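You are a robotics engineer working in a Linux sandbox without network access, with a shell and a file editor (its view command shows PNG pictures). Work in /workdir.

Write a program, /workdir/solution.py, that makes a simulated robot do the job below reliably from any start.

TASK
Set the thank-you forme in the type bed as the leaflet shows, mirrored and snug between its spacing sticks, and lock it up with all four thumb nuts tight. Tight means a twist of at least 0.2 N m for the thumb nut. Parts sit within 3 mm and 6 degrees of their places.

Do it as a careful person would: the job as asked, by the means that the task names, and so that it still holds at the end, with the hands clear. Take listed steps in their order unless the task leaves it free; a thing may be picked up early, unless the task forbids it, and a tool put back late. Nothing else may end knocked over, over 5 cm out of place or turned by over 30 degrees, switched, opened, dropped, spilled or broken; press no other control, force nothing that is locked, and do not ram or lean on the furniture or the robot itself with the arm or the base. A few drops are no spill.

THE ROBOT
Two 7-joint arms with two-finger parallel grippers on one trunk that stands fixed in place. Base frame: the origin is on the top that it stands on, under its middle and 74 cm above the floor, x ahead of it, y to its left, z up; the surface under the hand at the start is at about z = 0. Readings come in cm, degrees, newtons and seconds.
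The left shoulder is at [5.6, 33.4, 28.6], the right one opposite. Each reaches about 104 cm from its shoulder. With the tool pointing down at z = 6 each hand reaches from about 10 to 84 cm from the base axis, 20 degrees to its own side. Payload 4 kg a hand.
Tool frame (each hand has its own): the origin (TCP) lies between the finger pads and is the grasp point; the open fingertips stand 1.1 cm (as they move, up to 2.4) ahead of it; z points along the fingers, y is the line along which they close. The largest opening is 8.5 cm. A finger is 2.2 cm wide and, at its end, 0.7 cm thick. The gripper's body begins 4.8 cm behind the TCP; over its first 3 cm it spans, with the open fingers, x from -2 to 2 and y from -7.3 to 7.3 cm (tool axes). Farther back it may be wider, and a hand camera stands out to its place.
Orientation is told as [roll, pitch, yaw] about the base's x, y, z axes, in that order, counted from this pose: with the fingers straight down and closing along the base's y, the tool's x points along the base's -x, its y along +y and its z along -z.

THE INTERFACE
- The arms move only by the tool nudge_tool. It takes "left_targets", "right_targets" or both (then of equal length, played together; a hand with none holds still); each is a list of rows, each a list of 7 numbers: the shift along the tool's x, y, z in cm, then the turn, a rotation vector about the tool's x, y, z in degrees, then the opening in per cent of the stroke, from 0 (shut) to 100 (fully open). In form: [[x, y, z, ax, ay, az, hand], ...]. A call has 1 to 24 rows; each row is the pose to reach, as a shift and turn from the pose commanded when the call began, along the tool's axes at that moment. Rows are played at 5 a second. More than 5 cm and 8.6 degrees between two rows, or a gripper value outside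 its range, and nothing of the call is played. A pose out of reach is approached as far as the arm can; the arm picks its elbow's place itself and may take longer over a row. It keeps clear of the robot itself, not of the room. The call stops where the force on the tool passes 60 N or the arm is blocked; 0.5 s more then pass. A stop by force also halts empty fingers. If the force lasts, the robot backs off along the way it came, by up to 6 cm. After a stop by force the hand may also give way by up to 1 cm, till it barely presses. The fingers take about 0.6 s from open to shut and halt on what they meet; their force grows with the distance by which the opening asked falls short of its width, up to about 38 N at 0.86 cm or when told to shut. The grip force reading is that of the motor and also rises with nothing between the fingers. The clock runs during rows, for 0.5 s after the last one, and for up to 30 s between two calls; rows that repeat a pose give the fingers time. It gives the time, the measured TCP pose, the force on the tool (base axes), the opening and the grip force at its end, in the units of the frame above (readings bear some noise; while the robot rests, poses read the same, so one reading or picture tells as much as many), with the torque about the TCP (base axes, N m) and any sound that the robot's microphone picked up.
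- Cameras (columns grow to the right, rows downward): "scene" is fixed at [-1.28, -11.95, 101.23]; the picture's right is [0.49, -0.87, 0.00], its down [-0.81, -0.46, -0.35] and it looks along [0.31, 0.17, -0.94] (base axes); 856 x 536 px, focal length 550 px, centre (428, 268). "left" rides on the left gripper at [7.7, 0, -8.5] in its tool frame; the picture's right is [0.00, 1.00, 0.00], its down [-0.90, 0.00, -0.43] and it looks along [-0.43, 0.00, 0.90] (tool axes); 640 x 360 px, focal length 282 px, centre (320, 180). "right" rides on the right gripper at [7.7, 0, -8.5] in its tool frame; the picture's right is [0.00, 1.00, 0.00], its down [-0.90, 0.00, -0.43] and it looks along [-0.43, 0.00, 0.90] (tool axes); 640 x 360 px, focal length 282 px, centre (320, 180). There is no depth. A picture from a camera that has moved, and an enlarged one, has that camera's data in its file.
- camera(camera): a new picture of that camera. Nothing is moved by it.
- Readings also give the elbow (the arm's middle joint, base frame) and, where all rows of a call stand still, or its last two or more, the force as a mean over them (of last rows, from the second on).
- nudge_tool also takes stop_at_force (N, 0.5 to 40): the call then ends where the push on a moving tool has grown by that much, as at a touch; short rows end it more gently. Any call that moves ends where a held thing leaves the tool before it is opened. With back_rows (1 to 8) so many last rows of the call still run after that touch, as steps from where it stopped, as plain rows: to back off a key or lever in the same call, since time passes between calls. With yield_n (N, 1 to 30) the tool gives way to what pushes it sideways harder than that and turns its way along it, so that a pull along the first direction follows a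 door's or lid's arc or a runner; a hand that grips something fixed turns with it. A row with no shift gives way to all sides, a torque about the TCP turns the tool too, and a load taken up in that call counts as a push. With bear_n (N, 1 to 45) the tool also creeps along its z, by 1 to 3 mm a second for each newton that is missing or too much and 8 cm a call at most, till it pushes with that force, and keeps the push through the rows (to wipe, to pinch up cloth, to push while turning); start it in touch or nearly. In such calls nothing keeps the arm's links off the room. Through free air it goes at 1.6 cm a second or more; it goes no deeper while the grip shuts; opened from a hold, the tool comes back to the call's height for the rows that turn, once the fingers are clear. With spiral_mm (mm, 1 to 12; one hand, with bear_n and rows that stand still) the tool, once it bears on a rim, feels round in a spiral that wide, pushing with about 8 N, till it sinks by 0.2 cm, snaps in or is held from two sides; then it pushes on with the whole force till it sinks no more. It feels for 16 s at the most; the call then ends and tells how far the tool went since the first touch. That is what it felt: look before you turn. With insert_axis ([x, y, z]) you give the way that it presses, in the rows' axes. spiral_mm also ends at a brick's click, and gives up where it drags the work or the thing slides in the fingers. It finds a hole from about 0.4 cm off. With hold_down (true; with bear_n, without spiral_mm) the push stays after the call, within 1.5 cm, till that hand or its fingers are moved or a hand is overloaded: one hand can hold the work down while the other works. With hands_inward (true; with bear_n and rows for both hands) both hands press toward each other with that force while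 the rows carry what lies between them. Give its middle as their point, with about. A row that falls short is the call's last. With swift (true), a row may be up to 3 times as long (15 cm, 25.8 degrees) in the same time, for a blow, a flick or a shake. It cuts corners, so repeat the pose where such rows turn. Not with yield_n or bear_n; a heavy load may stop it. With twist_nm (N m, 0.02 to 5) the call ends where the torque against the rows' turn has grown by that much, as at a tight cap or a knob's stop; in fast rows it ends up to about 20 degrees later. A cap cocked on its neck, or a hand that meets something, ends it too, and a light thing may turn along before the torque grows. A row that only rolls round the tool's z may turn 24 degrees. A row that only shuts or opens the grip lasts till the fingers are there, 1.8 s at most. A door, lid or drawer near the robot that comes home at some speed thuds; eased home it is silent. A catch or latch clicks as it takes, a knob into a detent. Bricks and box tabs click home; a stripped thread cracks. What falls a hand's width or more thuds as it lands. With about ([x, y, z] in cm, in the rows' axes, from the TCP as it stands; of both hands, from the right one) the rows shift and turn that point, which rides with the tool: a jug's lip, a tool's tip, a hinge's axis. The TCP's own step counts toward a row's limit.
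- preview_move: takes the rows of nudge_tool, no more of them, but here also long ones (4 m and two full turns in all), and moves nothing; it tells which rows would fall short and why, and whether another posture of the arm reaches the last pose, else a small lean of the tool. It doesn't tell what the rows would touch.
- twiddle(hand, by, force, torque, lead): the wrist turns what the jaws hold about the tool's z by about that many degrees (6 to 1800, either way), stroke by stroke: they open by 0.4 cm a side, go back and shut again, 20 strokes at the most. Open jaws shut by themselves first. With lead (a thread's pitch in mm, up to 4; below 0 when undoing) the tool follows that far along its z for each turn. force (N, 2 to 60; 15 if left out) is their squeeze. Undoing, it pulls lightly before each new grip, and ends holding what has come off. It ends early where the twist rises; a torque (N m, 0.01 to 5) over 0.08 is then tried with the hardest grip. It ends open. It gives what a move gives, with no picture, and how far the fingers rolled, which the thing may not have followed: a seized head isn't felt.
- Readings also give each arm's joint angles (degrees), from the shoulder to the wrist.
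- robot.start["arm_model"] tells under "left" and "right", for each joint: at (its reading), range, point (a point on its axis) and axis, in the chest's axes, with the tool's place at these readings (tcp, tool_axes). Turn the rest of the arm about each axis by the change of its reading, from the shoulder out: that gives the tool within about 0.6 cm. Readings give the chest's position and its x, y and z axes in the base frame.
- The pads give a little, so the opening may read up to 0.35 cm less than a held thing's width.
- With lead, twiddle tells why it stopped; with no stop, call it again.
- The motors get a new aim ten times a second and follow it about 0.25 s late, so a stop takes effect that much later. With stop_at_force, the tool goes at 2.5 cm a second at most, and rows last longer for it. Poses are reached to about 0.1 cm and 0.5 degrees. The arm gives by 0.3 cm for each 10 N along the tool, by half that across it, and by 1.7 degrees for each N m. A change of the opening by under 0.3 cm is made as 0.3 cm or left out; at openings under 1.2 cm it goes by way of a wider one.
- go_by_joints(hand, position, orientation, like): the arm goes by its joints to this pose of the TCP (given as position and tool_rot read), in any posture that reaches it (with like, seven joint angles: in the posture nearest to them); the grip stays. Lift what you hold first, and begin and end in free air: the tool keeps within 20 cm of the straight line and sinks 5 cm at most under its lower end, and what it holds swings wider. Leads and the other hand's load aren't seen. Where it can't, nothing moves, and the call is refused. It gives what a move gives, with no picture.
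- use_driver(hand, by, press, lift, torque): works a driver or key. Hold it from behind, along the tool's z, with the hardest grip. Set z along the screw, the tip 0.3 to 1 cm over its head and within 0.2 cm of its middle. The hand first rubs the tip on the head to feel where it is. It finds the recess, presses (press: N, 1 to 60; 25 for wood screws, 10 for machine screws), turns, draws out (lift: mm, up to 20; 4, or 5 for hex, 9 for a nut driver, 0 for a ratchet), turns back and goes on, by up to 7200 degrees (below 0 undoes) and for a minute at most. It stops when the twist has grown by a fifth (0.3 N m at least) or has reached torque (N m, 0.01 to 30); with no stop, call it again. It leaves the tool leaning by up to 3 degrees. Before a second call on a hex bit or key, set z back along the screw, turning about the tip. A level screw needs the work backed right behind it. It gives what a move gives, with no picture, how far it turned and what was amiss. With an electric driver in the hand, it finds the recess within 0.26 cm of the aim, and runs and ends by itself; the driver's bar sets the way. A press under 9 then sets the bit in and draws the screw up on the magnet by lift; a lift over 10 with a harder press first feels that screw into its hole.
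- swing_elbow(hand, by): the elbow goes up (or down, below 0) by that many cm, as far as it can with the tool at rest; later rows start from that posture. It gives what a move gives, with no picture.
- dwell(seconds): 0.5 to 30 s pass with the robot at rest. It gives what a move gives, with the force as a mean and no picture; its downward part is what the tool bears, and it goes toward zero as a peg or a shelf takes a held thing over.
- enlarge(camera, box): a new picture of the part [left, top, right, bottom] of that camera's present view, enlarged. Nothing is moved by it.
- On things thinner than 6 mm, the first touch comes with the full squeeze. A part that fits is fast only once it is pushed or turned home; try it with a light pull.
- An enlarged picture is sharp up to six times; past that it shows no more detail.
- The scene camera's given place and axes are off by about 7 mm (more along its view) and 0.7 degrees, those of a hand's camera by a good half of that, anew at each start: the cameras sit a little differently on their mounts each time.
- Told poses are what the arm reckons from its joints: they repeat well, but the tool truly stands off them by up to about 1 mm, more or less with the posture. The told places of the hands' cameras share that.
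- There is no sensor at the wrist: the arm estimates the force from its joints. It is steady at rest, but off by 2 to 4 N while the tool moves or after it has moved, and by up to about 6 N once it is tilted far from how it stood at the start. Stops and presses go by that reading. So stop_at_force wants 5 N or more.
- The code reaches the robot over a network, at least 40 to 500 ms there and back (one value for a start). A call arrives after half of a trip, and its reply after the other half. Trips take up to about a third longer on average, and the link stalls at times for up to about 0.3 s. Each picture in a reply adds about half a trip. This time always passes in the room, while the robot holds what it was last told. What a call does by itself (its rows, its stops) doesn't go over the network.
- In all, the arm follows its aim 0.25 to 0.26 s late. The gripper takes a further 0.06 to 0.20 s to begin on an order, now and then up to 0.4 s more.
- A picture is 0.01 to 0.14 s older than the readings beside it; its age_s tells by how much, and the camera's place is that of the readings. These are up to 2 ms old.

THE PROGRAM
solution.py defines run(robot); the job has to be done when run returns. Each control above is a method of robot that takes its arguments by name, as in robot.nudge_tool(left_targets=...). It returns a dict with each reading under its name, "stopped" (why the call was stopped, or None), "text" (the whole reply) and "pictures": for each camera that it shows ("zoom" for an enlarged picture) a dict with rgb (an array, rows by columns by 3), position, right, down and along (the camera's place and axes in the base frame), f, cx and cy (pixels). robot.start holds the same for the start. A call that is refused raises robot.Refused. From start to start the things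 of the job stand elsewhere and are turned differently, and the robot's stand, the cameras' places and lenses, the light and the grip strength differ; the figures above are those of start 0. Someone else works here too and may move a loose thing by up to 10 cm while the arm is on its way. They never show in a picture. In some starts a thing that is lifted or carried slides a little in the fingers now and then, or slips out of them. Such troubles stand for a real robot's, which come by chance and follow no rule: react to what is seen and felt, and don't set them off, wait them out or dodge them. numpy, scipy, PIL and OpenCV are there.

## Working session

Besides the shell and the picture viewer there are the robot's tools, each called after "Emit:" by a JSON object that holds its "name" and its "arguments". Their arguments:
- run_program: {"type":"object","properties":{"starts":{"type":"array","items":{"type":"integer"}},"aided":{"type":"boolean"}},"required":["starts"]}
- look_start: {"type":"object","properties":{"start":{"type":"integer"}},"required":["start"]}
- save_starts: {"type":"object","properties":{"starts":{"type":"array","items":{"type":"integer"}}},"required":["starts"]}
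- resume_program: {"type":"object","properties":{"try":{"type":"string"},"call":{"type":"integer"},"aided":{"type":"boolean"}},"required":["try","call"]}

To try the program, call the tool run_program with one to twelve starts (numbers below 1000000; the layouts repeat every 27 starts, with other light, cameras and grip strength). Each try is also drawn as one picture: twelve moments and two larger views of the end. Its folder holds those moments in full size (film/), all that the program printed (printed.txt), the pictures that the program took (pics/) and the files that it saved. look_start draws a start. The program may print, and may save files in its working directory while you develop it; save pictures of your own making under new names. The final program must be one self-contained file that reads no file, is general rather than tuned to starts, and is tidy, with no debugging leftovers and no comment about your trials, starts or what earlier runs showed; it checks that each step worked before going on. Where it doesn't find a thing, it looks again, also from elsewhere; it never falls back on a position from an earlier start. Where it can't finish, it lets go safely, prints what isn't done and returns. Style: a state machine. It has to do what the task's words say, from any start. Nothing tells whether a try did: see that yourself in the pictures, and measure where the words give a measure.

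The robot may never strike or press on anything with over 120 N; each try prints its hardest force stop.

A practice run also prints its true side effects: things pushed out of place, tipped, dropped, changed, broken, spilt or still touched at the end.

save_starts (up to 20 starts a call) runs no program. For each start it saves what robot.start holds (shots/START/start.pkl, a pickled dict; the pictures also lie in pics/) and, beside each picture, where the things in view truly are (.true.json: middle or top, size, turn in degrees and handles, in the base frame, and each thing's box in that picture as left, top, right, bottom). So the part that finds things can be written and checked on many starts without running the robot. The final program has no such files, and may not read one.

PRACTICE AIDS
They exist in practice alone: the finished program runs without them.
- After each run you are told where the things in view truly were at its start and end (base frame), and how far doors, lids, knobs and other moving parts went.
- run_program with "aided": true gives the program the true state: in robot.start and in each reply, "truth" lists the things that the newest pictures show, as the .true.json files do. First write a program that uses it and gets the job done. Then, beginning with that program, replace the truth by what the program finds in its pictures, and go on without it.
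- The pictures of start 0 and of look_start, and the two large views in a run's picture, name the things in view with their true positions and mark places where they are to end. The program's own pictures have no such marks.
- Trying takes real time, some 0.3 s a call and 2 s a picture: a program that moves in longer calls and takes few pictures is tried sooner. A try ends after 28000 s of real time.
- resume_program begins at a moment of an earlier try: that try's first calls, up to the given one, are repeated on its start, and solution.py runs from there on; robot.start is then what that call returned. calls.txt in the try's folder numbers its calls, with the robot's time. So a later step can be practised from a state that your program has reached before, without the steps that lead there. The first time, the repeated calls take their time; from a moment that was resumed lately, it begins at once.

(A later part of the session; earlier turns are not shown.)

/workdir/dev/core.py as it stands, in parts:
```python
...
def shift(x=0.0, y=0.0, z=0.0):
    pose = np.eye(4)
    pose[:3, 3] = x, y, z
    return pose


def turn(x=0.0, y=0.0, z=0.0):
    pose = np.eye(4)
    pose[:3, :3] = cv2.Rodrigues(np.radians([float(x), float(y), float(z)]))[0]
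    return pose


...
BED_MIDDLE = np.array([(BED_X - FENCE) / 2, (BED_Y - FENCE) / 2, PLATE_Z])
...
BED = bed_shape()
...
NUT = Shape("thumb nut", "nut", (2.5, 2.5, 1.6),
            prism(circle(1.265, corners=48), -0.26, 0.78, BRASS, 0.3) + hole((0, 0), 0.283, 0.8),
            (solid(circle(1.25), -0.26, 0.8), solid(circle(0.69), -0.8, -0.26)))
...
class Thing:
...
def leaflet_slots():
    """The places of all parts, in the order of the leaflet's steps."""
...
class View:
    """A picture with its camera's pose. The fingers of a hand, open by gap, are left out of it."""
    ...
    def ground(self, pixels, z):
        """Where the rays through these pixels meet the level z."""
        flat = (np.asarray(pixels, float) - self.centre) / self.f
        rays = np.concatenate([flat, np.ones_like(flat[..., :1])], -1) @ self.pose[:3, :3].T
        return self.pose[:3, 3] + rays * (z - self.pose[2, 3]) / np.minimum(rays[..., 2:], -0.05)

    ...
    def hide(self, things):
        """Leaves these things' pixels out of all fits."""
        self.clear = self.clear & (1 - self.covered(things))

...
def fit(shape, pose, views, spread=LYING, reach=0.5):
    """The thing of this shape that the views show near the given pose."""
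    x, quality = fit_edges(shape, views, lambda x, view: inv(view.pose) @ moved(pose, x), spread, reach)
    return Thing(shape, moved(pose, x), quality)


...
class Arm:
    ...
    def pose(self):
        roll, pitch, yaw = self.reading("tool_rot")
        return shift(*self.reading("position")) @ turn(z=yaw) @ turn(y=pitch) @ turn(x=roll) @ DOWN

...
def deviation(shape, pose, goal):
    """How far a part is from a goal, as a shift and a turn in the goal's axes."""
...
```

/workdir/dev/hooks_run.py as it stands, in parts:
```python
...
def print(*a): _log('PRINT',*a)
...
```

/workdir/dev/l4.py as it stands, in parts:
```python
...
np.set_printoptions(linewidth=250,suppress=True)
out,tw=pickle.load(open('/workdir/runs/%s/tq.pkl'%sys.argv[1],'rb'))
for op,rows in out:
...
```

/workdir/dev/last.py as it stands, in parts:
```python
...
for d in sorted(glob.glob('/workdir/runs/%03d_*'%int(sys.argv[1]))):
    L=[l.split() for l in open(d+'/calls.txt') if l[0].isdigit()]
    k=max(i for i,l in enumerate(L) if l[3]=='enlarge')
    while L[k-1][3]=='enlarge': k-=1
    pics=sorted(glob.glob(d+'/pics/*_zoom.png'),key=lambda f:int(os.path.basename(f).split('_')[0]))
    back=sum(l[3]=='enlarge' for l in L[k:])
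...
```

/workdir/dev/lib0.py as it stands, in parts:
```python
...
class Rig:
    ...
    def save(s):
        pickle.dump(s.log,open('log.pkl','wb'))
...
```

```bash
cd /workdir/runs/045_start239; python3 -c "
import glob,os
L=[l.split() for l in open('calls.txt') if l[0].isdigit()]
en=[l[0] for l in L if l[3]=='enlarge']
pics=sorted(glob.glob('pics/*_zoom.png'),key=lambda f:int(os.path.basename(f).split('_')[0]))
print(len(en),len(pics))
m=dict(zip(en,pics))
print([(k,m[k]) for k in m if 785<int(k)<812])
from PIL import Image
ims=[Image.open(m[k]) for k in ['790','794','795','797']]
W=Image.new('RGB',(1280,720))
for k,i in enumerate(ims): W.paste(i.resize((640,360)),((k%2)*640,(k//2)*360))
W.save('/workdir/v/k239.png')
print(open(m['795'].replace('.png','.json')).read())
"
```

```text
993 993
[('787', 'pics/858_zoom.png'), ('788', 'pics/859_zoom.png'), ('790', 'pics/861_zoom.png'), ('791', 'pics/862_zoom.png'), ('792', 'pics/863_zoom.png'), ('793', 'pics/864_zoom.png'), ('794', 'pics/865_zoom.png'), ('795', 'pics/866_zoom.png'), ('797', 'pics/868_zoom.png'), ('799', 'pics/870_zoom.png'), ('800', 'pics/871_zoom.png'), ('801', 'pics/872_zoom.png'), ('802', 'pics/873_zoom.png'), ('803', 'pics/874_zoom.png'), ('804', 'pics/875_zoom.png'), ('805', 'pics/876_zoom.png'), ('806', 'pics/877_zoom.png'), ('807', 'pics/878_zoom.png'), ('808', 'pics/879_zoom.png'), ('809', 'pics/880_zoom.png'), ('810', 'pics/881_zoom.png'), ('811', 'pics/882_zoom.png')]
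{"position": [45.51, 4.63, 26.91], "right": [0.507, -0.8603, -0.0537], "down": [-0.8287, -0.5036, 0.2441], "along": [-0.2371, -0.0794, -0.9682], "f": 922.1, "cx": 328.2, "cy": 468.0, "age_s": 0.02}
```

View /workdir/v/k239.png

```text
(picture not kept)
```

```bash
cd /workdir/dev; cat p2_vision.py
```

```text
# ---------------------------------------------------------------- seeing

GOOD_FIT, FAIR_FIT = 0.6, 0.5


class View:
    """A picture with its camera's pose. The fingers of a hand, open by gap, are left out of it."""

    def __init__(self, picture, gap=None, mount_error=np.eye(4), table_colour=None):
        told = shift(*picture["position"])
        told[:3, :3] = np.transpose([picture["right"], picture["down"], picture["along"]])
        self.pose = told @ mount_error
        self.f = picture["f"]
        self.centre = np.array([picture["cx"], picture["cy"]]) - 0.5
        self.rgb = np.asarray(picture["rgb"], np.float32)
        self.log_colour = np.log(cv2.GaussianBlur(self.rgb, (0, 0), 0.8) + 4)
        self.table_colour = table_colour
        self.clear = np.pad(np.ones(np.subtract(self.rgb.shape[:2], 4), np.uint8), 2)
        for hull in () if gap is None else finger_hulls(gap - 0.1):
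            corners = self.pixels(apply(inv(CAMERA @ mount_error), hull))
            cv2.fillConvexPoly(self.clear, cv2.convexHull(corners.astype(np.int32)), 0)

    def pixels(self, local):
        return self.centre + self.f * local[..., :2] / np.maximum(local[..., 2:], 0.1)

    def project(self, points):
        return self.pixels(apply(inv(self.pose), points))

    def ground(self, pixels, z):
        """Where the rays through these pixels meet the level z."""
        flat = (np.asarray(pixels, float) - self.centre) / self.f
        rays = np.concatenate([flat, np.ones_like(flat[..., :1])], -1) @ self.pose[:3, :3].T
        return self.pose[:3, 3] + rays * (z - self.pose[2, 3]) / np.minimum(rays[..., 2:], -0.05)

    def shows(self, points):
        return sample(self.clear, self.project(points)[None])[0] > 0

    def mask(self, kind):
        """The pixels that have the colour of this kind of thing, judged against the table's."""
        colour = self.log_colour - self.table_colour
        red, yellow = colour[..., 0] - colour[..., 1], colour[..., 1] - colour[..., 2]
        light = colour[..., 1] - np.percentile(colour[..., 1], 75)
        table = (np.abs(red) < 0.1) & (np.abs(yellow) < 0.14) & (light > -0.6)
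        masks = {"bar": red > 0.55,
                 "stick": (red < -0.33) & (yellow < -0.28),
                 "nut": (yellow > 0.55) & (red > 0.1) & (red < 0.55),
                 "sort": (yellow > 0.1) & (yellow < 0.5) & (red > 0) & (red < 0.09 + yellow / 2),
                 "maybe bar": (red > 0.35) & (yellow < 0.3),
                 "maybe stick": red < 0.35 * yellow - 0.1,
                 "maybe nut": yellow > 0.3,
                 "maybe sort": table,
                 "pale": (yellow > -0.06) & (red > -0.06) & (red < 0.2),
                 "bed": (red + yellow < -0.1) & (red > -0.33) & (light < -0.25),
                 "case": (red > 0.14) & (red < 0.55) & (yellow < 0.3),
                 "table": table}
        return masks[kind].astype(np.uint8) & self.clear

    def paint(self, mask, things):
        """Draws the things into a mask, the farthest first. Glyphs come out as 0."""
        def outline(points):
            return np.int32(16 * np.clip(self.pixels(apply(local, points)), -2000, 2000))

        for thing in sorted(things, key=lambda thing: -norm(thing.pose[:3, 3] - self.pose[:3, 3])):
            local = inv(self.pose) @ thing.pose
            for piece in thing.shape.solids:
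                cv2.fillConvexPoly(mask, cv2.convexHull(outline(piece)), 1, shift=4)
            if thing.shape.glyph and local[:3, 2] @ local[:3, 3] < -SORT_HEIGHT / 2:
                cv2.fillPoly(mask, [outline(ring @ np.eye(2, 3) + (0, 0, SORT_HEIGHT / 2))
                                    for ring in thing.shape.glyph], 0, shift=4)
        return mask

    def covered(self, things):
        """The pixels on these things and close by them."""
        return cv2.dilate(self.paint(np.zeros_like(self.clear), things), np.ones((7, 7), np.uint8))

    def hide(self, things):
        """Leaves these things' pixels out of all fits."""
        self.clear = self.clear & (1 - self.covered(things))

    def blobs(self, kind, z, known=()):
        """The rectangle round each patch of a kind's colour at level z: pose, length, width."""
        mask = self.mask(kind) & (1 - self.covered(known))
        mask = cv2.morphologyEx(mask, cv2.MORPH_OPEN, np.ones((3, 3), np.uint8))
        for contour in cv2.findContours(mask, cv2.RETR_EXTERNAL, cv2.CHAIN_APPROX_NONE)[0]:
            outline = self.ground(contour[:, 0], z)[:, :2].astype(np.float32)
            centre, (length, width), yaw = cv2.minAreaRect(outline)
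            if width > length:
                length, width, yaw = width, length, yaw + 90
            if cv2.contourArea(outline) > max(1.5, 0.45 * length * width):
                yield shift(*centre, z) @ turn(z=yaw), length, width


def sample(image, pixels):
    pixels = np.clip(pixels, -9, 9999).astype(np.float32)
    return cv2.remap(image, pixels[..., 0], pixels[..., 1], cv2.INTER_LINEAR)


def find_edges(shape, view, local, reach):
    """Looks across each visible edge of a shape, posed in the camera's frame, for its image.

    Returns the edge points, the pixels found, the normals there, whether an edge was
    found at all, and the picture's scale in pixels to the cm."""
    points, along, face, other_face, outward, contrast = shape.edges.transpose(1, 0, 2)
    sight = inv(local)[:3, 3] - points
    pixels = view.pixels(apply(local, points))
    shown = ((sight * face).sum(1) > 0) != ((sight * other_face).sum(1) > 0)
    shown &= sample(view.clear, pixels[None])[0] > 0
    if shown.sum() < 12:
        return None
    points, pixels = points[shown], pixels[shown]
    tangent = view.pixels(apply(local, points + 0.01 * along[shown])) - pixels
    tangent /= norm(tangent, axis=1, keepdims=True) + 1e-12
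    normal = tangent[:, ::-1] * (1, -1)
    outside = view.pixels(apply(local, points + 0.01 * outward[shown])) - pixels
    normal *= np.sign((normal * outside).sum(1))[:, None]

    scale = view.f / np.median(apply(local, points)[:, 2])
    radius = np.clip(reach * scale, 2.5, 60)
    steps = np.arange(-radius - 3, radius + 3.1, 0.5)
    across = pixels[:, None] + normal[:, None] * steps[:, None]
    profile = np.mean([sample(view.rgb, across + k * tangent[:, None]) for k in (-1, 0, 1)], axis=0)
    slope = gaussian_filter1d(profile, 1.6, axis=1, order=1)
    fall = -(gaussian_filter1d(np.log(profile + 8), 2, axis=1, order=1)
             * contrast[shown, None]).sum(2) * sample(view.clear, across)
    gate = np.clip(2 * fall / (np.abs(fall).max(1, keepdims=True) + 1e-6), 0, 1)
    score = norm(slope, axis=2) * gate
    best = np.argmax((score * np.exp(-0.5 * (steps / radius) ** 2))[:, 5:-5], axis=1) + 5
    rows = np.arange(len(best))
    before, peak, after = (score[rows, best + k] for k in (-1, 0, 1))
    fine = np.clip((after - before) / np.maximum(2 * (2 * peak - before - after), 1e-6), -1, 1)
    found = pixels + normal * (steps[best] + 0.5 * fine)[:, None]
    return points, found, normal, (fall[rows, best] > 0.012) & (peak > 0.8), scale


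def fit_edges(shape, views, local_pose, spread, reach):
    """Finds the x for which the shape at local_pose(x, view) best meets the pictures' edges.

    spread is how far each part of x is expected to be from zero. Also returns the share of
    the edges that are met."""
    spread = np.asarray(spread, float)
    x = np.zeros(len(spread))
    for radius in np.geomspace(reach, 0.06, 6):
        marks = [(view, find_edges(shape, view, local_pose(x, view), radius)) for view in views]
        marks = [(view, *mark) for view, mark in marks if mark]
        if not marks:
            return x, 0.0

        def misses(guess):
            return np.concatenate([
                ((view.pixels(apply(local_pose(guess, view), points)) - found) * normal).sum(1)
                for view, points, found, normal, _, _ in marks])

        real = np.concatenate([mark[4] for mark in marks])
        scale = np.mean([mark[5] for mark in marks])
        for _ in range(4):
            miss = misses(x)
            slopes = np.transpose([(misses(x + step) - miss) * 1e3 for step in np.diag(spread) / 1e3])
            weight = real / (1 + (miss / max(0.6, radius * scale / 3)) ** 2) * 60 * len(marks) / len(miss)
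            weighted = slopes.T * weight
            x = x - spread * np.linalg.solve(weighted @ slopes + np.eye(len(x)),
                                             weighted @ miss + x / spread)
    return x, float(np.mean(real / (1 + (misses(x) / max(1.2, 0.045 * scale)) ** 4)))


LYING = (1, 1, 0.02, 0.05, 0.05, 10)


def fit(shape, pose, views, spread=LYING, reach=0.5):
    """The thing of this shape that the views show near the given pose."""
    x, quality = fit_edges(shape, views, lambda x, view: inv(view.pose) @ moved(pose, x), spread, reach)
    return Thing(shape, moved(pose, x), quality)


def best_fit(shape, poses, views, spread=LYING, reach=0.5):
    return max((fit(shape, pose, views, spread, reach) for pose in poses),
               key=lambda thing: thing.quality)


def find_bed(view):
    """The bed's pose, or None. At least three studs have to stand out on the plate, to tell which way it lies."""
    def stud_contrast(pose):
        patches = [apply(pose, np.add(list(product(np.linspace(-0.6, 0.6, 9), repeat=2)), stud)
                         @ np.eye(2, 3) + (0, 0, STUD_Z - 0.8)) for stud in STUDS]
        return sorted(sample(spots, view.project(patch)[None]).max() for patch in patches)[1]

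    spots = cv2.morphologyEx(view.log_colour[..., 2], cv2.MORPH_TOPHAT, np.ones((11, 11)))
    for pose, length, width in view.blobs("bed", PLATE_Z):
        if 17 < length < 25 and 14 < width < 23:
            beds = [fit(BED, pose @ turn(z=yaw) @ shift(*-BED_MIDDLE), [view],
                        (2, 2, 0.5, 0.4, 0.4, 10), 1.5) for yaw in range(0, 360, 90)]
            poses = [bed.pose for bed in beds if bed.quality > GOOD_FIT]
            best = max(poses, key=stud_contrast, default=None)
            if best is not None and stud_contrast(best) > 0.3:
                return shift(*best[:2, 3]) @ turn(z=heading(best[:, 0]))
    return None


def find_leaflet(views, bed):
    """The leaflet's pose in the bed's frame, from the borders of its pictures, and the share of them seen."""
    seen = fit(BED, bed, views, (2, 2, 0.02, 0.05, 0.05, 1), 2.5)
    bed = seen.pose if seen.quality > GOOD_FIT else bed
    ring = circle(1, corners=12) @ [(3.5, 0, 0), (0, 0, 2.9)]
    points = np.array([[np.add(middle, ring * scale * (1.15 if middle[2] < 10 else 1))
                        for middle in LEAFLET_PICTURES] for scale in (0.8, 1.25)]).reshape(2, -1, 3)
    greens = [cv2.GaussianBlur(view.log_colour[..., 1], (0, 0), 1.5) * view.clear for view in views]

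    def borders(pose):
        inside, outside = np.stack([sample(green, view.project(apply(bed @ pose, points)))
                                    for view, green in zip(views, greens)], axis=1)
        shown = inside * outside > 0
        return np.mean((np.tanh(5 * (outside - inside)) * shown).sum(0) / np.maximum(shown.sum(0), 1))

    leans = [turn(z=yaw) @ turn(x=LEAFLET_LEAN) for yaw in range(-12, 13, 2)]
    best = max((shift(x, y) @ lean for x, y, lean in product(np.arange(-10, 32, 0.7), np.arange(-24, 0, 0.6), leans)),
               key=borders)
    return best, borders(best)


def lookalikes(shape, pose):
    """The pose, and the one that only a close fit tells from it: a stick on its side, a bar turned round."""
    return [pose] + [pose @ way for kind, way in (("stick", turn(x=90)), ("bar", turn(z=180))) if kind == shape.kind]


def find_plain_parts(view, floor):
    """The sticks, bars and nuts that lie flat. floor(pose) is the level that they lie on."""
    things = []
    for shape in (STICK, BAR, NUT):
        for pose, length, width in view.blobs(shape.kind, shape.size[2] / 2):
            if -1 < length - shape.size[0] < 2.2 and -0.6 < width - shape.size[1] < 2:
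                pose[:3, 3] = view.ground(view.project(pose[:3, 3]), floor(pose) + pose[2, 3])
                things.append(best_fit(shape, lookalikes(shape, pose) if shape is BAR else [pose], [view]))
    return [thing for thing in things if thing.quality > GOOD_FIT]


def face_picture(shape, scale, parallax):
    """A sort's face, wood bright and glyph dark, at so many pixels to the cm.

    The top of the raised glyph appears shifted against the wood by the parallax."""
    size = np.floor(shape.size[:2] * scale).astype(int)
    face = np.ones(size[::-1] * 4, np.float32)
    for offset in np.linspace(0, parallax, 3):
        cv2.fillPoly(face, [np.int32(((ring + offset) * scale + size / 2) * 4) for ring in shape.glyph], 0)
    return cv2.GaussianBlur(cv2.resize(face, tuple(size), interpolation=cv2.INTER_AREA), (0, 0), 0.6)


def match_glyphs(view, centre, radius, floor, scale=9):
    """Compares the view within a radius with the face of each sort, turned every way.

    For each place that looks like a sort, yields the rival matches there, the best first."""
    level = floor(shift(*centre[:2])) + SORT_HEIGHT - RELIEF
    ticks = np.arange(-radius - 2, radius + 2, 1 / scale)
    grid = np.stack([*np.meshgrid(ticks, ticks), np.zeros((len(ticks),) * 2)], -1)
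    tone = cv2.GaussianBlur(view.log_colour @ np.float32(WOOD), (0, 0), 0.4 * view.f / view.pose[2, 3] / scale)
    wood = view.mask("pale").astype(np.float32)
    patch = np.ones((2 * scale,) * 2, np.uint8)
    matches = []
    for yaw in range(0, 360, 6):
        plane = shift(*centre[:2], level) @ turn(z=yaw)
        eye = apply(inv(plane), view.pose[:3, 3])
        pixels = view.pixels(apply(inv(view.pose) @ plane, grid))
        plan = sample(tone, pixels)
        likely = ((cv2.blur(sample(wood, pixels), (3 * scale,) * 2) > 0.06)
                  & (cv2.morphologyEx(plan, cv2.MORPH_GRADIENT, patch) > 0.25)
                  & (cv2.erode(sample(view.clear, pixels), patch) > 0))
        for shape in SORTS.values() if likely.any() else ():
            face = face_picture(shape, scale, -RELIEF * eye[:2] / eye[2])
            score = cv2.matchTemplate(plan, face, cv2.TM_CCOEFF_NORMED)
            for row, column in np.argwhere((score > 0.65) & (score == cv2.dilate(score, None))):
                if likely[row + face.shape[0] // 2, column + face.shape[1] // 2]:
                    y, x = ticks[[row, column]] + (np.array(face.shape) - 1) / 2 / scale
                    matches.append(Thing(shape, plane @ shift(x, y), score[row, column]))
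    matches.sort(key=lambda match: -match.quality)
    while matches:
        first, rivals = matches[0], {}
        for match in matches:
            if apart(match.pose, first.pose) < 1 and match.quality > first.quality - 0.12:
                rivals.setdefault((match.shape, match.pose[:3, 0] @ first.pose[:3, 0] > 0), match)
        matches = [match for match in matches if apart(match.pose, first.pose) > 2]
        yield list(rivals.values())[:4]


def find_sorts(view, centre, radius, floor):
    """The sorts that stand face up within a radius, told apart by their glyphs."""
    things = []
    for rivals in match_glyphs(view, centre, radius, floor):
        fits = []
        for match in rivals:
            pose = match.pose.copy()
            base = floor(pose)
            pose[:3, 3] = view.ground(view.project(pose[:3, 3]), base + SORT_HEIGHT - RELIEF)
            pose[2, 3] = base + SORT_HEIGHT / 2
            thing = fit(match.shape, pose, [view], reach=0.15)
            thing.quality *= max(rival.quality for rival in rivals if rival.shape is match.shape)
            fits.append(thing)
        things.append(max(fits, key=lambda thing: thing.quality))
    return [thing for thing in things if thing.quality > FAIR_FIT
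            and view.shows(apply(thing.pose, thing.shape.corners[1::2])).all()]


CUBE_TURNS = [turn(*vector) for vector in Rotation.create_group("O").as_rotvec(degrees=True)]


class Silhouettes:
    """Fits a part that may lie any way up to the patches of its colour in some views."""

    def __init__(self, shape, views, known, supports):
        self.shape, self.views, self.supports = shape, views, supports
        self.random = np.random.default_rng(0)
        self.known = [view.paint(np.zeros_like(view.clear), known) for view in views]
        self.sure = [view.mask(shape.kind) for view in views]
        self.against = [view.clear & (1 - (sure | view.mask(f"maybe {shape.kind}")))
                        for view, sure in zip(views, self.sure)]

    def votes(self, pose):
        """How many more pixels are explained with the part at this pose, and how many change."""
        gained = changed = 0
        for view, known, sure, against in zip(self.views, self.known, self.sure, self.against):
            painted = view.paint(known.copy(), [Thing(self.shape, pose)])
            change = (painted ^ known) & (sure | against)
            count = cv2.countNonZero(change)
            gained += count - 2 * cv2.countNonZero(change & (painted ^ sure))
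            changed += count
        return gained, changed

    def gap(self, pose):
        """How far the part floats over what it could rest on."""
        points = apply(pose, self.shape.body)
        return np.min(points[:, 2] - levels(points, self.supports))

    def score(self, pose):
        gained, gap = self.votes(pose)[0], self.gap(pose)
        return gained - abs(gained) * (0.3 * max(-gap, 0) + 0.1 * np.clip(gap, 0, 0.6))

    def climb(self, pose, spread, steps):
        best = self.score(pose)
        for scale in np.geomspace(1, 0.05, steps):
            trial = moved(pose, self.random.normal(size=6) * spread * scale * (self.random.random(6) < 0.5))
            if self.random.random() < 0.3 and spread[2]:
                trial = raised(trial, -self.gap(trial))
            score = self.score(trial)
            if score > best:
                best, pose = score, trial
        return pose

    def thing(self, pose):
        gained, changed = self.votes(pose)
        return Thing(self.shape, pose, gained / max(changed, 500))

    def near(self, pose):
        """The part close to a known pose."""
        return self.thing(self.climb(pose, (0.4, 0.4, 0, 0, 0, 8), 200))

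    def anywhere(self, pose):
        """The part within a few cm of a pose, turned any way."""
        for reach in (1.5, 0.5):
            poses = [self.climb(pose @ way, [reach] * 3 + [25 * reach] * 3, 200) for way in CUBE_TURNS]
            pose = max((self.climb(pose, [0.3] * 3 + [10] * 3, 300)
                        for pose in sorted(poses, key=self.score)[-4:]), key=self.score)
        return self.thing(pose)

    def sharpened(self, pose):
        """A stick, bar or nut fitted to the edges near a rough pose: level, unless it fits better aslant."""
        shape = self.shape
        rim = shift(z=NUT_RIM if shape is NUT else 0)
        level = shift(*(pose @ rim)[:3, 3]) @ turn(z=heading(pose[:, 0])) @ inv(rim)
        flat = best_fit(shape, lookalikes(shape, level), self.views, (1, 1, 0.3, 0.02, 0.02, 10), 0.7)
        aslant = best_fit(shape, lookalikes(shape, pose), self.views, (0.3, 0.3, 0.5, 10, 10, 10), 0.4)
        if shape is NUT and self.gap(flat.pose) < -NUT_RIM:
            flat.pose = flat.pose @ rim @ turn(x=180) @ inv(rim)
        return flat if flat.quality > aslant.quality - 0.08 else aslant
```

```bash
cd /workdir/dev; cat > k239.py <<'EOF'
import sys,glob,os,json
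import numpy as np
from PIL import Image
from core import *
def load(f):
    p=json.load(open(f.replace('.png','.json'))); p['rgb']=np.array(Image.open(f).convert('RGB')); return p
def run(d):
    L=[l.split() for l in open(d+'/calls.txt') if l[0].isdigit()]
    en=[int(l[0]) for l in L if l[3]=='enlarge']
    pics=sorted(glob.glob(d+'/pics/*_zoom.png'),key=lambda f:int(os.path.basename(f).split('_')[0]))
    m=dict(zip(en,pics))
    lastt=max(int(l[0]) for l in L if l[3]=='twiddle')
    k=next(k for k in en if k>lastt and all(k+j in m for j in range(5)))
    v=View(load(m[k]),8.5)
    colours=v.log_colour[v.clear>0]
    v.table_colour=np.median(colours[colours[:,1]>np.median(colours[:,1])]@(np.eye(3)-[[0],[1],[0]]),axis=0)
    c=v.ground(np.array(v.rgb.shape[1::-1])/2,1)
    beds=[fit(BED,shift(c[0]+dx,c[1]+dy)@turn(z=y)@shift(*-BED_MIDDLE[:2]),[v],(2,2,0.3,0.3,0.3,10),2) for y in (45,60,75,90,100) for dx in (-3,0,3) for dy in (-3,0,3)]
    b=max(beds,key=lambda b:b.quality); b=fit(BED,b.pose,[v],(0.3,0.3,0.5,0.5,0.5,1),0.3)
    out=[]
    slots=leaflet_slots()
    for j,s in enumerate([s for s in slots if s.shape.kind=='sort']):
        if k+1+j not in m: break
        w=View(load(m[k+1+j]),8.5,table_colour=v.table_colour)
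        w.hide([Thing(t.shape,b.pose@t.pose) for t in slots if t.shape is NUT])
        t=fit(s.shape,b.pose@s.pose,[w],reach=0.3)
        e=deviation(s.shape,t.pose,b.pose@s.pose)
        out.append('%s q%.2f %.2f,%.2f %.1f'%(s.shape.name[0],t.quality,e[0],e[1],e[5]))
    print(d.split('_')[-1],'bed q%.2f'%b.quality,' | '.join(out))
for d in sorted(glob.glob('/workdir/runs/%s'%sys.argv[1])): run(d)
EOF
python3 k239.py '045_*'
```

```text
start22 bed q0.66 T q0.81 0.02,0.04 -0.0 | H q0.78 0.03,0.03 0.0 | A q0.72 0.04,0.04 -0.0 | N q0.74 0.06,0.04 0.1 | K q0.80 0.07,0.04 0.1 | h q0.66 0.03,0.05 -0.2 | Y q0.68 0.04,0.05 0.0 | O q0.62 0.04,0.05 0.2 | U q0.69 0.05,0.05 0.1 | h q0.66 0.05,0.05 0.1
start230 bed q0.64 T q0.67 0.07,-0.05 -0.1 | H q0.66 0.08,-0.05 0.2 | A q0.58 0.12,-0.04 0.1 | N q0.64 0.13,-0.03 0.2 | K q0.68 0.15,-0.02 0.1 | h q0.63 0.07,-0.02 -0.6 | Y q0.63 0.08,-0.01 0.1 | O q0.61 0.08,0.01 0.3 | U q0.65 0.09,0.03 0.3 | h q0.63 0.11,0.05 0.3
start232 bed q0.63 T q0.81 -0.03,0.03 -0.0 | H q0.81 -0.04,0.02 -0.1 | A q0.75 -0.04,0.02 0.0 | N q0.75 0.01,0.03 0.0 | K q0.79 0.05,0.02 -0.1 | h q0.67 -0.02,0.03 -0.1 | Y q0.67 -0.02,0.03 0.1 | O q0.64 -0.02,0.05 0.2 | U q0.69 0.01,0.04 0.1 | h q0.67 0.05,0.04 -0.1
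start234 bed q0.64 T q0.83 0.01,0.01 0.0 | H q0.81 0.02,0.00 0.1 | A q0.74 0.02,0.01 -0.1 | N q0.73 0.04,0.01 0.0 | K q0.79 0.05,0.01 -0.0 | h q0.70 0.01,0.02 0.0 | Y q0.68 0.01,0.02 0.1 | O q0.65 0.02,0.02 0.1 | U q0.67 0.02,0.03 0.2 | h q0.65 0.04,0.03 0.3
start236 bed q0.63 T q0.80 -0.00,0.02 0.0 | H q0.79 0.01,0.01 0.0 | A q0.73 0.01,0.03 0.0 | N q0.75 0.03,0.02 0.1 | K q0.81 0.03,0.03 0.0 | h q0.68 0.01,0.04 -0.1 | Y q0.69 0.03,0.03 -0.0 | O q0.63 0.03,0.04 0.3 | U q0.67 0.04,0.04 0.1 | h q0.68 0.05,0.05 0.1
start237 bed q0.64 T q0.80 -0.00,0.04 -0.0 | H q0.79 -0.00,0.04 -0.0 | A q0.69 0.01,0.04 0.0 | N q0.74 0.02,0.04 0.1 | K q0.81 0.06,0.04 0.1 | h q0.67 0.00,0.05 -0.1 | Y q0.67 0.01,0.05 0.1 | O q0.63 0.01,0.05 0.2 | U q0.69 0.01,0.06 0.1 | h q0.66 0.02,0.05 0.2
start238 bed q0.61 T q0.83 -0.00,-0.03 0.1 | H q0.82 0.02,-0.03 0.0 | A q0.83 0.03,-0.03 0.0 | N q0.74 0.03,-0.02 0.1 | K q0.89 0.05,-0.02 0.0 | h q0.72 -0.01,-0.01 -0.2 | Y q0.69 0.01,-0.01 0.0 | O q0.66 0.01,-0.01 -0.5 | U q0.69 0.01,-0.01 -0.2 | h q0.69 0.03,0.00 0.1
start239 bed q0.66 T q0.81 0.10,0.05 0.5 | H q0.78 0.10,0.07 0.5 | A q0.77 0.10,0.10 0.4 | N q0.76 0.13,0.14 0.6 | K q0.81 0.17,0.16 0.6
start240 bed q0.57 T q0.84 -0.01,0.00 0.0 | H q0.81 0.01,0.01 -0.0 | A q0.82 0.01,0.02 -0.0 | N q0.78 0.05,0.02 0.0 | K q0.88 0.09,0.03 0.2 | h q0.72 -0.00,0.04 -0.2 | Y q0.73 0.01,0.04 -0.0 | O q0.69 0.01,0.05 -0.6 | U q0.76 0.02,0.05 -0.1 | h q0.71 0.03,0.06 0.1
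start241 bed q0.64 T q0.80 0.00,0.04 0.0 | H q0.79 -0.00,0.04 -0.0 | A q0.75 0.00,0.03 -0.0 | N q0.75 0.01,0.04 0.1 | K q0.77 0.01,0.03 -0.1 | h q0.66 0.00,0.03 -0.1 | Y q0.67 0.01,0.03 0.0 | O q0.64 -0.00,0.04 0.3 | U q0.66 -0.00,0.03 -0.0 | h q0.68 -0.00,0.04 -0.0
start242 bed q0.63 T q0.80 -0.02,-0.01 0.1 | H q0.81 -0.01,-0.02 0.0 | A q0.81 -0.01,-0.02 -0.0 | N q0.75 0.02,-0.01 0.1 | K q0.89 0.06,-0.01 -0.1 | h q0.77 -0.02,0.00 -0.2 | Y q0.75 -0.01,0.01 0.0 | O q0.72 -0.01,0.01 -0.4 | U q0.76 -0.01,0.01 0.0 | h q0.77 0.00,0.01 0.3
start244 bed q0.44 T q0.14 0.13,-0.16 -3.9 | H q0.14 -0.01,0.10 4.3 | A q0.08 -0.07,0.04 6.9 | N q0.15 0.15,0.19 -3.9 | K q0.08 -0.02,-0.05 7.5 | h q0.04 -0.02,0.28 -8.2 | Y q0.15 -0.08,0.20 5.7 | O q0.14 0.04,0.11 1.0 | U q0.10 -0.30,0.14 -7.2 | h q0.30 -0.48,-0.58 -0.2
```

```bash
cd /workdir; ls shots | head -3; ls shots/0 shots/0/pics; python3 -c "
import json
t=json.load(open('shots/0/pics/000_scene.true.json'))
t=t if isinstance(t,list) else t.get('things',t)
for x in t: print(str(x)[:230])
" | head -40; ls start0/pics
```

```text
0
1
10
shots/0:
pics
start.pkl

shots/0/pics:
000_left.json
000_left.png
000_left.true.json
000_right.json
000_right.png
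000_right.true.json
000_scene.json
000_scene.png
000_scene.true.json
{'name': 'spacing stick', 'centre': [21.5, -13.6, 0.7], 'size': [13.0, 1.2, 1.4], 'yaw': -115.0, 'tilt': 0, 'foot_top_z': [0.0, 1.4], 'box': [474, 335, 522, 396]}
{'name': 'letter t type', 'centre': [33.3, 30.8, 1.7], 'size': [2.3, 3.4, 2.3], 'yaw': -89.0, 'tilt': 0, 'foot_top_z': [0.5, 2.8], 'box': [323, 198, 342, 220]}
{'name': 'letter h type', 'centre': [40.1, 42.9, 1.7], 'size': [2.8, 3.4, 2.3], 'yaw': 91.0, 'tilt': 0, 'foot_top_z': [0.5, 2.8], 'box': [292, 148, 313, 170]}
{'name': 'letter a type', 'centre': [26.4, 24.7, 1.7], 'size': [2.7, 3.4, 2.3], 'yaw': -86.0, 'tilt': 0, 'foot_top_z': [0.5, 2.8], 'box': [329, 238, 350, 261]}
{'name': 'letter n type', 'centre': [26.2, 36.7, 1.7], 'size': [2.5, 3.4, 2.3], 'yaw': -89.0, 'tilt': 0, 'foot_top_z': [0.5, 2.8], 'box': [279, 212, 300, 234]}
{'name': 'letter k type', 'centre': [40.4, 24.9, 1.7], 'size': [2.6, 3.4, 2.3], 'yaw': 89.0, 'tilt': 0, 'foot_top_z': [0.5, 2.8], 'box': [365, 184, 385, 206]}
{'name': 'spacing stick', 'centre': [29.7, -19.1, 0.7], 'size': [13.0, 1.2, 1.4], 'yaw': -78.0, 'tilt': 0, 'foot_top_z': [0.0, 1.4], 'box': [508, 329, 578, 356]}
{'name': 'heart ornament', 'centre': [33.1, 42.8, 1.7], 'size': [2.2, 3.4, 2.3], 'yaw': -93.0, 'tilt': 0, 'foot_top_z': [0.5, 2.8], 'box': [274, 174, 294, 195]}
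{'name': 'letter y type', 'centre': [40.2, 36.9, 1.7], 'size': [3.0, 3.4, 2.3], 'yaw': -89.0, 'tilt': 0, 'foot_top_z': [0.5, 2.8], 'box': [315, 160, 337, 182]}
{'name': 'letter o type', 'centre': [26.3, 30.7, 1.7], 'size': [2.4, 3.4, 2.3], 'yaw': -87.0, 'tilt': 0, 'foot_top_z': [0.5, 2.8], 'box': [304, 225, 324, 247]}
{'name': 'letter u type', 'centre': [33.4, 24.8, 1.7], 'size': [3.2, 3.4, 2.3], 'yaw': 91.0, 'tilt': 0, 'foot_top_z': [0.5, 2.8], 'box': [346, 209, 369, 234]}
{'name': 'heart ornament', 'centre': [26.1, 42.7, 1.7], 'size': [2.2, 3.4, 2.3], 'yaw': 95.0, 'tilt': 0, 'foot_top_z': [0.5, 2.8], 'box': [255, 200, 275, 221]}
{'name': 'spacing stick', 'centre': [39.3, -14.9, 0.7], 'size': [13.0, 1.2, 1.4], 'yaw': -105.0, 'tilt': 0, 'foot_top_z': [0.0, 1.4], 'box': [518, 265, 573, 315]}
{'name': 'lock bar', 'centre': [50.0, -9.5, 0.7], 'size': [10.4, 5.0, 1.3], 'yaw': 177.0, 'tilt': 0, 'foot_top_z': [0.0, 1.3], 'box': [520, 208, 566, 261]}
{'name': 'lock bar', 'centre': [50.8, -23.0, 0.7], 'size': [10.4, 5.0, 1.3], 'yaw': 60.0, 'tilt': 0, 'foot_top_z': [0.0, 1.3], 'box': [580, 234, 633, 290]}
{'name': 'thumb nut', 'centre': [21.1, -22.9, 0.8], 'size': [2.5, 2.5, 1.6], 'yaw': -74.0, 'tilt': 0, 'foot_top_z': [0.0, 1.6], 'box': [534, 384, 549, 399]}
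000_left.json
000_left.png
000_right.json
000_right.png
000_scene.json
000_scene.png
```

```bash
cd /workdir/dev; sed -e 's/k=next(k for k in en if k>lastt and all(k+j in m for j in range(5)))/firstt=min(int(l[0]) for l in L if l[3]=="twiddle"); k=[k for k in en if k<firstt and k-1 not in m and all(k+j in m for j in range(11))][-1]/' k239.py > k239b.py; python3 k239b.py '045_*'; cd /workdir/runs/045_start239; awk '{print $1,$2,$4}' calls.txt | sed -n 796,1792p | awk '{c=substr($3,1,1); if(c==p){n++}else{if(p!="")printf "%s%d ",p,n; p=c;n=1}}' | cut -c1-1500
```

```text
start22 bed q0.93 T q0.81 0.01,0.01 0.1 | H q0.79 0.01,0.02 0.1 | A q0.78 0.02,0.02 0.0 | N q0.76 0.03,0.02 0.1 | K q0.80 0.06,0.02 0.1 | h q0.68 0.01,0.03 -0.1 | Y q0.67 0.02,0.03 -0.0 | O q0.67 0.01,0.03 -0.4 | U q0.68 0.02,0.04 -0.0 | h q0.68 0.04,0.03 0.0
start230 bed q0.95 T q0.68 -0.07,0.02 -0.0 | H q0.71 -0.03,0.02 0.1 | A q0.69 0.03,0.02 0.0 | N q0.73 0.07,0.02 0.1 | K q0.89 0.09,0.02 0.0 | h q0.63 -0.07,0.03 -0.1 | Y q0.64 -0.05,0.03 -0.0 | O q0.64 -0.05,0.03 -0.3 | U q0.70 -0.05,0.04 0.1 | h q0.73 -0.04,0.03 -0.0
start232 bed q0.88 T q0.89 -0.00,0.02 -0.0 | H q0.85 0.02,0.01 -0.0 | A q0.82 0.05,0.02 -0.1 | N q0.78 0.09,0.02 -0.0 | K q0.81 0.12,0.01 -0.0 | h q0.74 0.02,0.03 -0.1 | Y q0.76 0.03,0.04 -0.0 | O q0.69 0.05,0.03 0.1 | U q0.74 0.09,0.04 0.1 | h q0.70 0.13,0.03 0.2
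start234 bed q0.89 T q0.86 0.01,0.01 -0.0 | H q0.80 0.03,0.00 0.0 | A q0.70 0.03,0.00 -0.1 | N q0.75 0.04,0.00 -0.0 | K q0.79 0.05,0.00 -0.1 | h q0.69 0.02,0.01 -0.1 | Y q0.67 0.02,0.02 0.0 | O q0.64 0.02,0.02 0.0 | U q0.68 0.03,0.02 0.0 | h q0.65 0.05,0.01 0.2
start236 bed q0.91 T q0.82 -0.03,0.01 0.1 | H q0.80 -0.01,0.01 0.1 | A q0.79 -0.01,0.01 0.1 | N q0.74 -0.01,0.01 0.0 | K q0.81 0.01,0.01 -0.0 | h q0.69 -0.03,0.03 -0.2 | Y q0.69 0.00,0.02 -0.1 | O q0.65 0.01,0.02 -0.6 | U q0.71 0.01,0.02 -0.2 | h q0.66 0.03,0.02 -0.0
start237 bed q0.97 T q0.81 0.00,0.01 0.1 | H q0.79 0.01,0.00 0.1 | A q0.78 0.01,0.01 -0.0 | N q0.78 0.02,0.01 0.1 | K q0.80 0.07,0.01 0.0 | h q0.67 -0.00,0.02 -0.1 | Y q0.67 0.01,0.02 0.0 | O q0.66 0.01,0.02 -0.5 | U q0.70 0.02,0.02 -0.0 | h q0.68 0.03,0.03 0.0
start238 bed q0.93 T q0.80 -0.01,0.01 0.0 | H q0.79 -0.00,0.01 -0.0 | A q0.76 -0.01,0.01 -0.0 | N q0.74 -0.00,0.01 0.0 | K q0.76 0.01,0.01 -0.1 | h q0.67 -0.01,0.02 -0.2 | Y q0.67 -0.01,0.02 -0.1 | O q0.65 -0.02,0.02 -0.4 | U q0.69 -0.01,0.03 -0.1 | h q0.68 -0.01,0.03 -0.0
start239 bed q0.93 T q0.86 0.02,0.02 -0.0 | H q0.82 0.02,0.02 0.0 | A q0.75 0.04,0.02 -0.1 | N q0.76 0.07,0.02 -0.0 | K q0.80 0.12,0.02 -0.0 | h q0.72 0.02,0.03 -0.0 | Y q0.66 0.02,0.03 0.0 | O q0.66 0.02,0.03 -0.0 | U q0.71 0.03,0.03 0.1 | h q0.67 0.03,0.03 0.1
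start240 bed q0.96 T q0.79 -0.00,0.01 0.1 | H q0.78 0.01,0.00 0.0 | A q0.77 0.01,0.00 -0.1 | N q0.76 0.05,0.01 0.1 | K q0.79 0.07,0.01 0.0 | h q0.67 -0.00,0.02 -0.2 | Y q0.66 0.01,0.02 0.0 | O q0.65 0.00,0.02 -0.6 | U q0.72 0.01,0.02 -0.1 | h q0.67 0.02,0.02 0.0
start241 bed q0.94 T q0.86 0.01,0.01 -0.0 | H q0.81 0.01,0.00 0.0 | A q0.74 0.02,0.00 -0.2 | N q0.75 0.03,0.00 -0.1 | K q0.82 0.03,0.00 -0.1 | h q0.72 0.02,0.01 0.0 | Y q0.66 0.02,0.01 0.0 | O q0.65 0.02,0.01 -0.1 | U q0.71 0.02,0.01 0.1 | h q0.66 0.03,0.01 0.0
start242 bed q0.91 T q0.82 -0.01,0.00 0.1 | H q0.79 -0.00,0.00 0.1 | A q0.77 -0.01,0.00 -0.0 | N q0.76 0.03,0.00 0.1 | K q0.78 0.06,0.00 -0.0 | h q0.67 -0.01,0.01 -0.2 | Y q0.67 -0.01,0.01 -0.0 | O q0.66 -0.01,0.01 -0.3 | U q0.68 -0.01,0.01 -0.1 | h q0.69 -0.00,0.02 -0.1
start244 bed q0.88 T q0.74 -0.02,-0.03 0.1 | H q0.76 0.04,-0.03 0.0 | A q0.78 0.05,-0.03 0.0 | N q0.70 0.07,-0.03 0.1 | K q0.79 0.09,-0.03 -0.1 | h q0.79 -0.01,-0.01 -0.3 | Y q0.74 0.01,-0.01 -0.1 | O q0.74 0.02,-0.01 -0.3 | U q0.74 0.01,-0.01 0.1 | h q0.83 0.03,-0.01 0.0
n1 e1 n1 e17 n1 e1 n1 s1 e1 n2 e1 n1 e18 n1 e1 n1 e1 n2 e1 n1 e18 n1 e1 n1 e1 n2 e1 n1 e15 n1 e19 n1 e12 n1 e1 n1 e1 n2 e1 n1 e6 n2 e17 n1 e19 n6 e1 n4 e1 n4 e1 n1 e6 n1 e16 n1 e1 n1 s1 e1 n2 e1 n1 e1 n1 e1 n2 e1 n1 e18 n1 e1 n1 e1 n2 e1 n1 e1 n1 e1 n2 e1 n1 e1 n1 e1 n2 e1 n1 e18 n1 e19 n4 e19 n1 e19 n1 e17 n1 e1 n1 e1 n2 e1 n1 e7 n1 e1 n1 e1 n2 e1 n1 e16 n4 e6 n1 e4 n2 e1 n5 e1 n1 e1 n1 e1 n2 d1 n6 e1 n1 e1 n1 e1 n1 e7 n1 e4 n1 e19 n1 e1 n1 e1 n2 e1 n5 e18 n1 e17 n1 e18 n1 e19 n1 e16 n1 e19 n1 e16 n1 e19 n1 e18 n1 e1 n1 e1 n2 s1 e1 n1 e19 n4 e18 n3 e11 n1 e1 n1 e1 n2 e1 n1 e16 n1 e1 n1 e1 n2 e1 n5 e7 n1 e7 n1 e1 n1 e1 n3 e1 n3 e1 n1 e1 n5 e19 n1 e19 n1 e16 n1 e19 n1 e17 n1 e1 n1 e1 n2 e1 n3 e13 n3 e12 n1 e1 n1 e1 n2 e1 n1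 e17 n1 e1 n1 e1 n2 e1 n4 e3 n1 e8 n1 e1 n4 e3 
```

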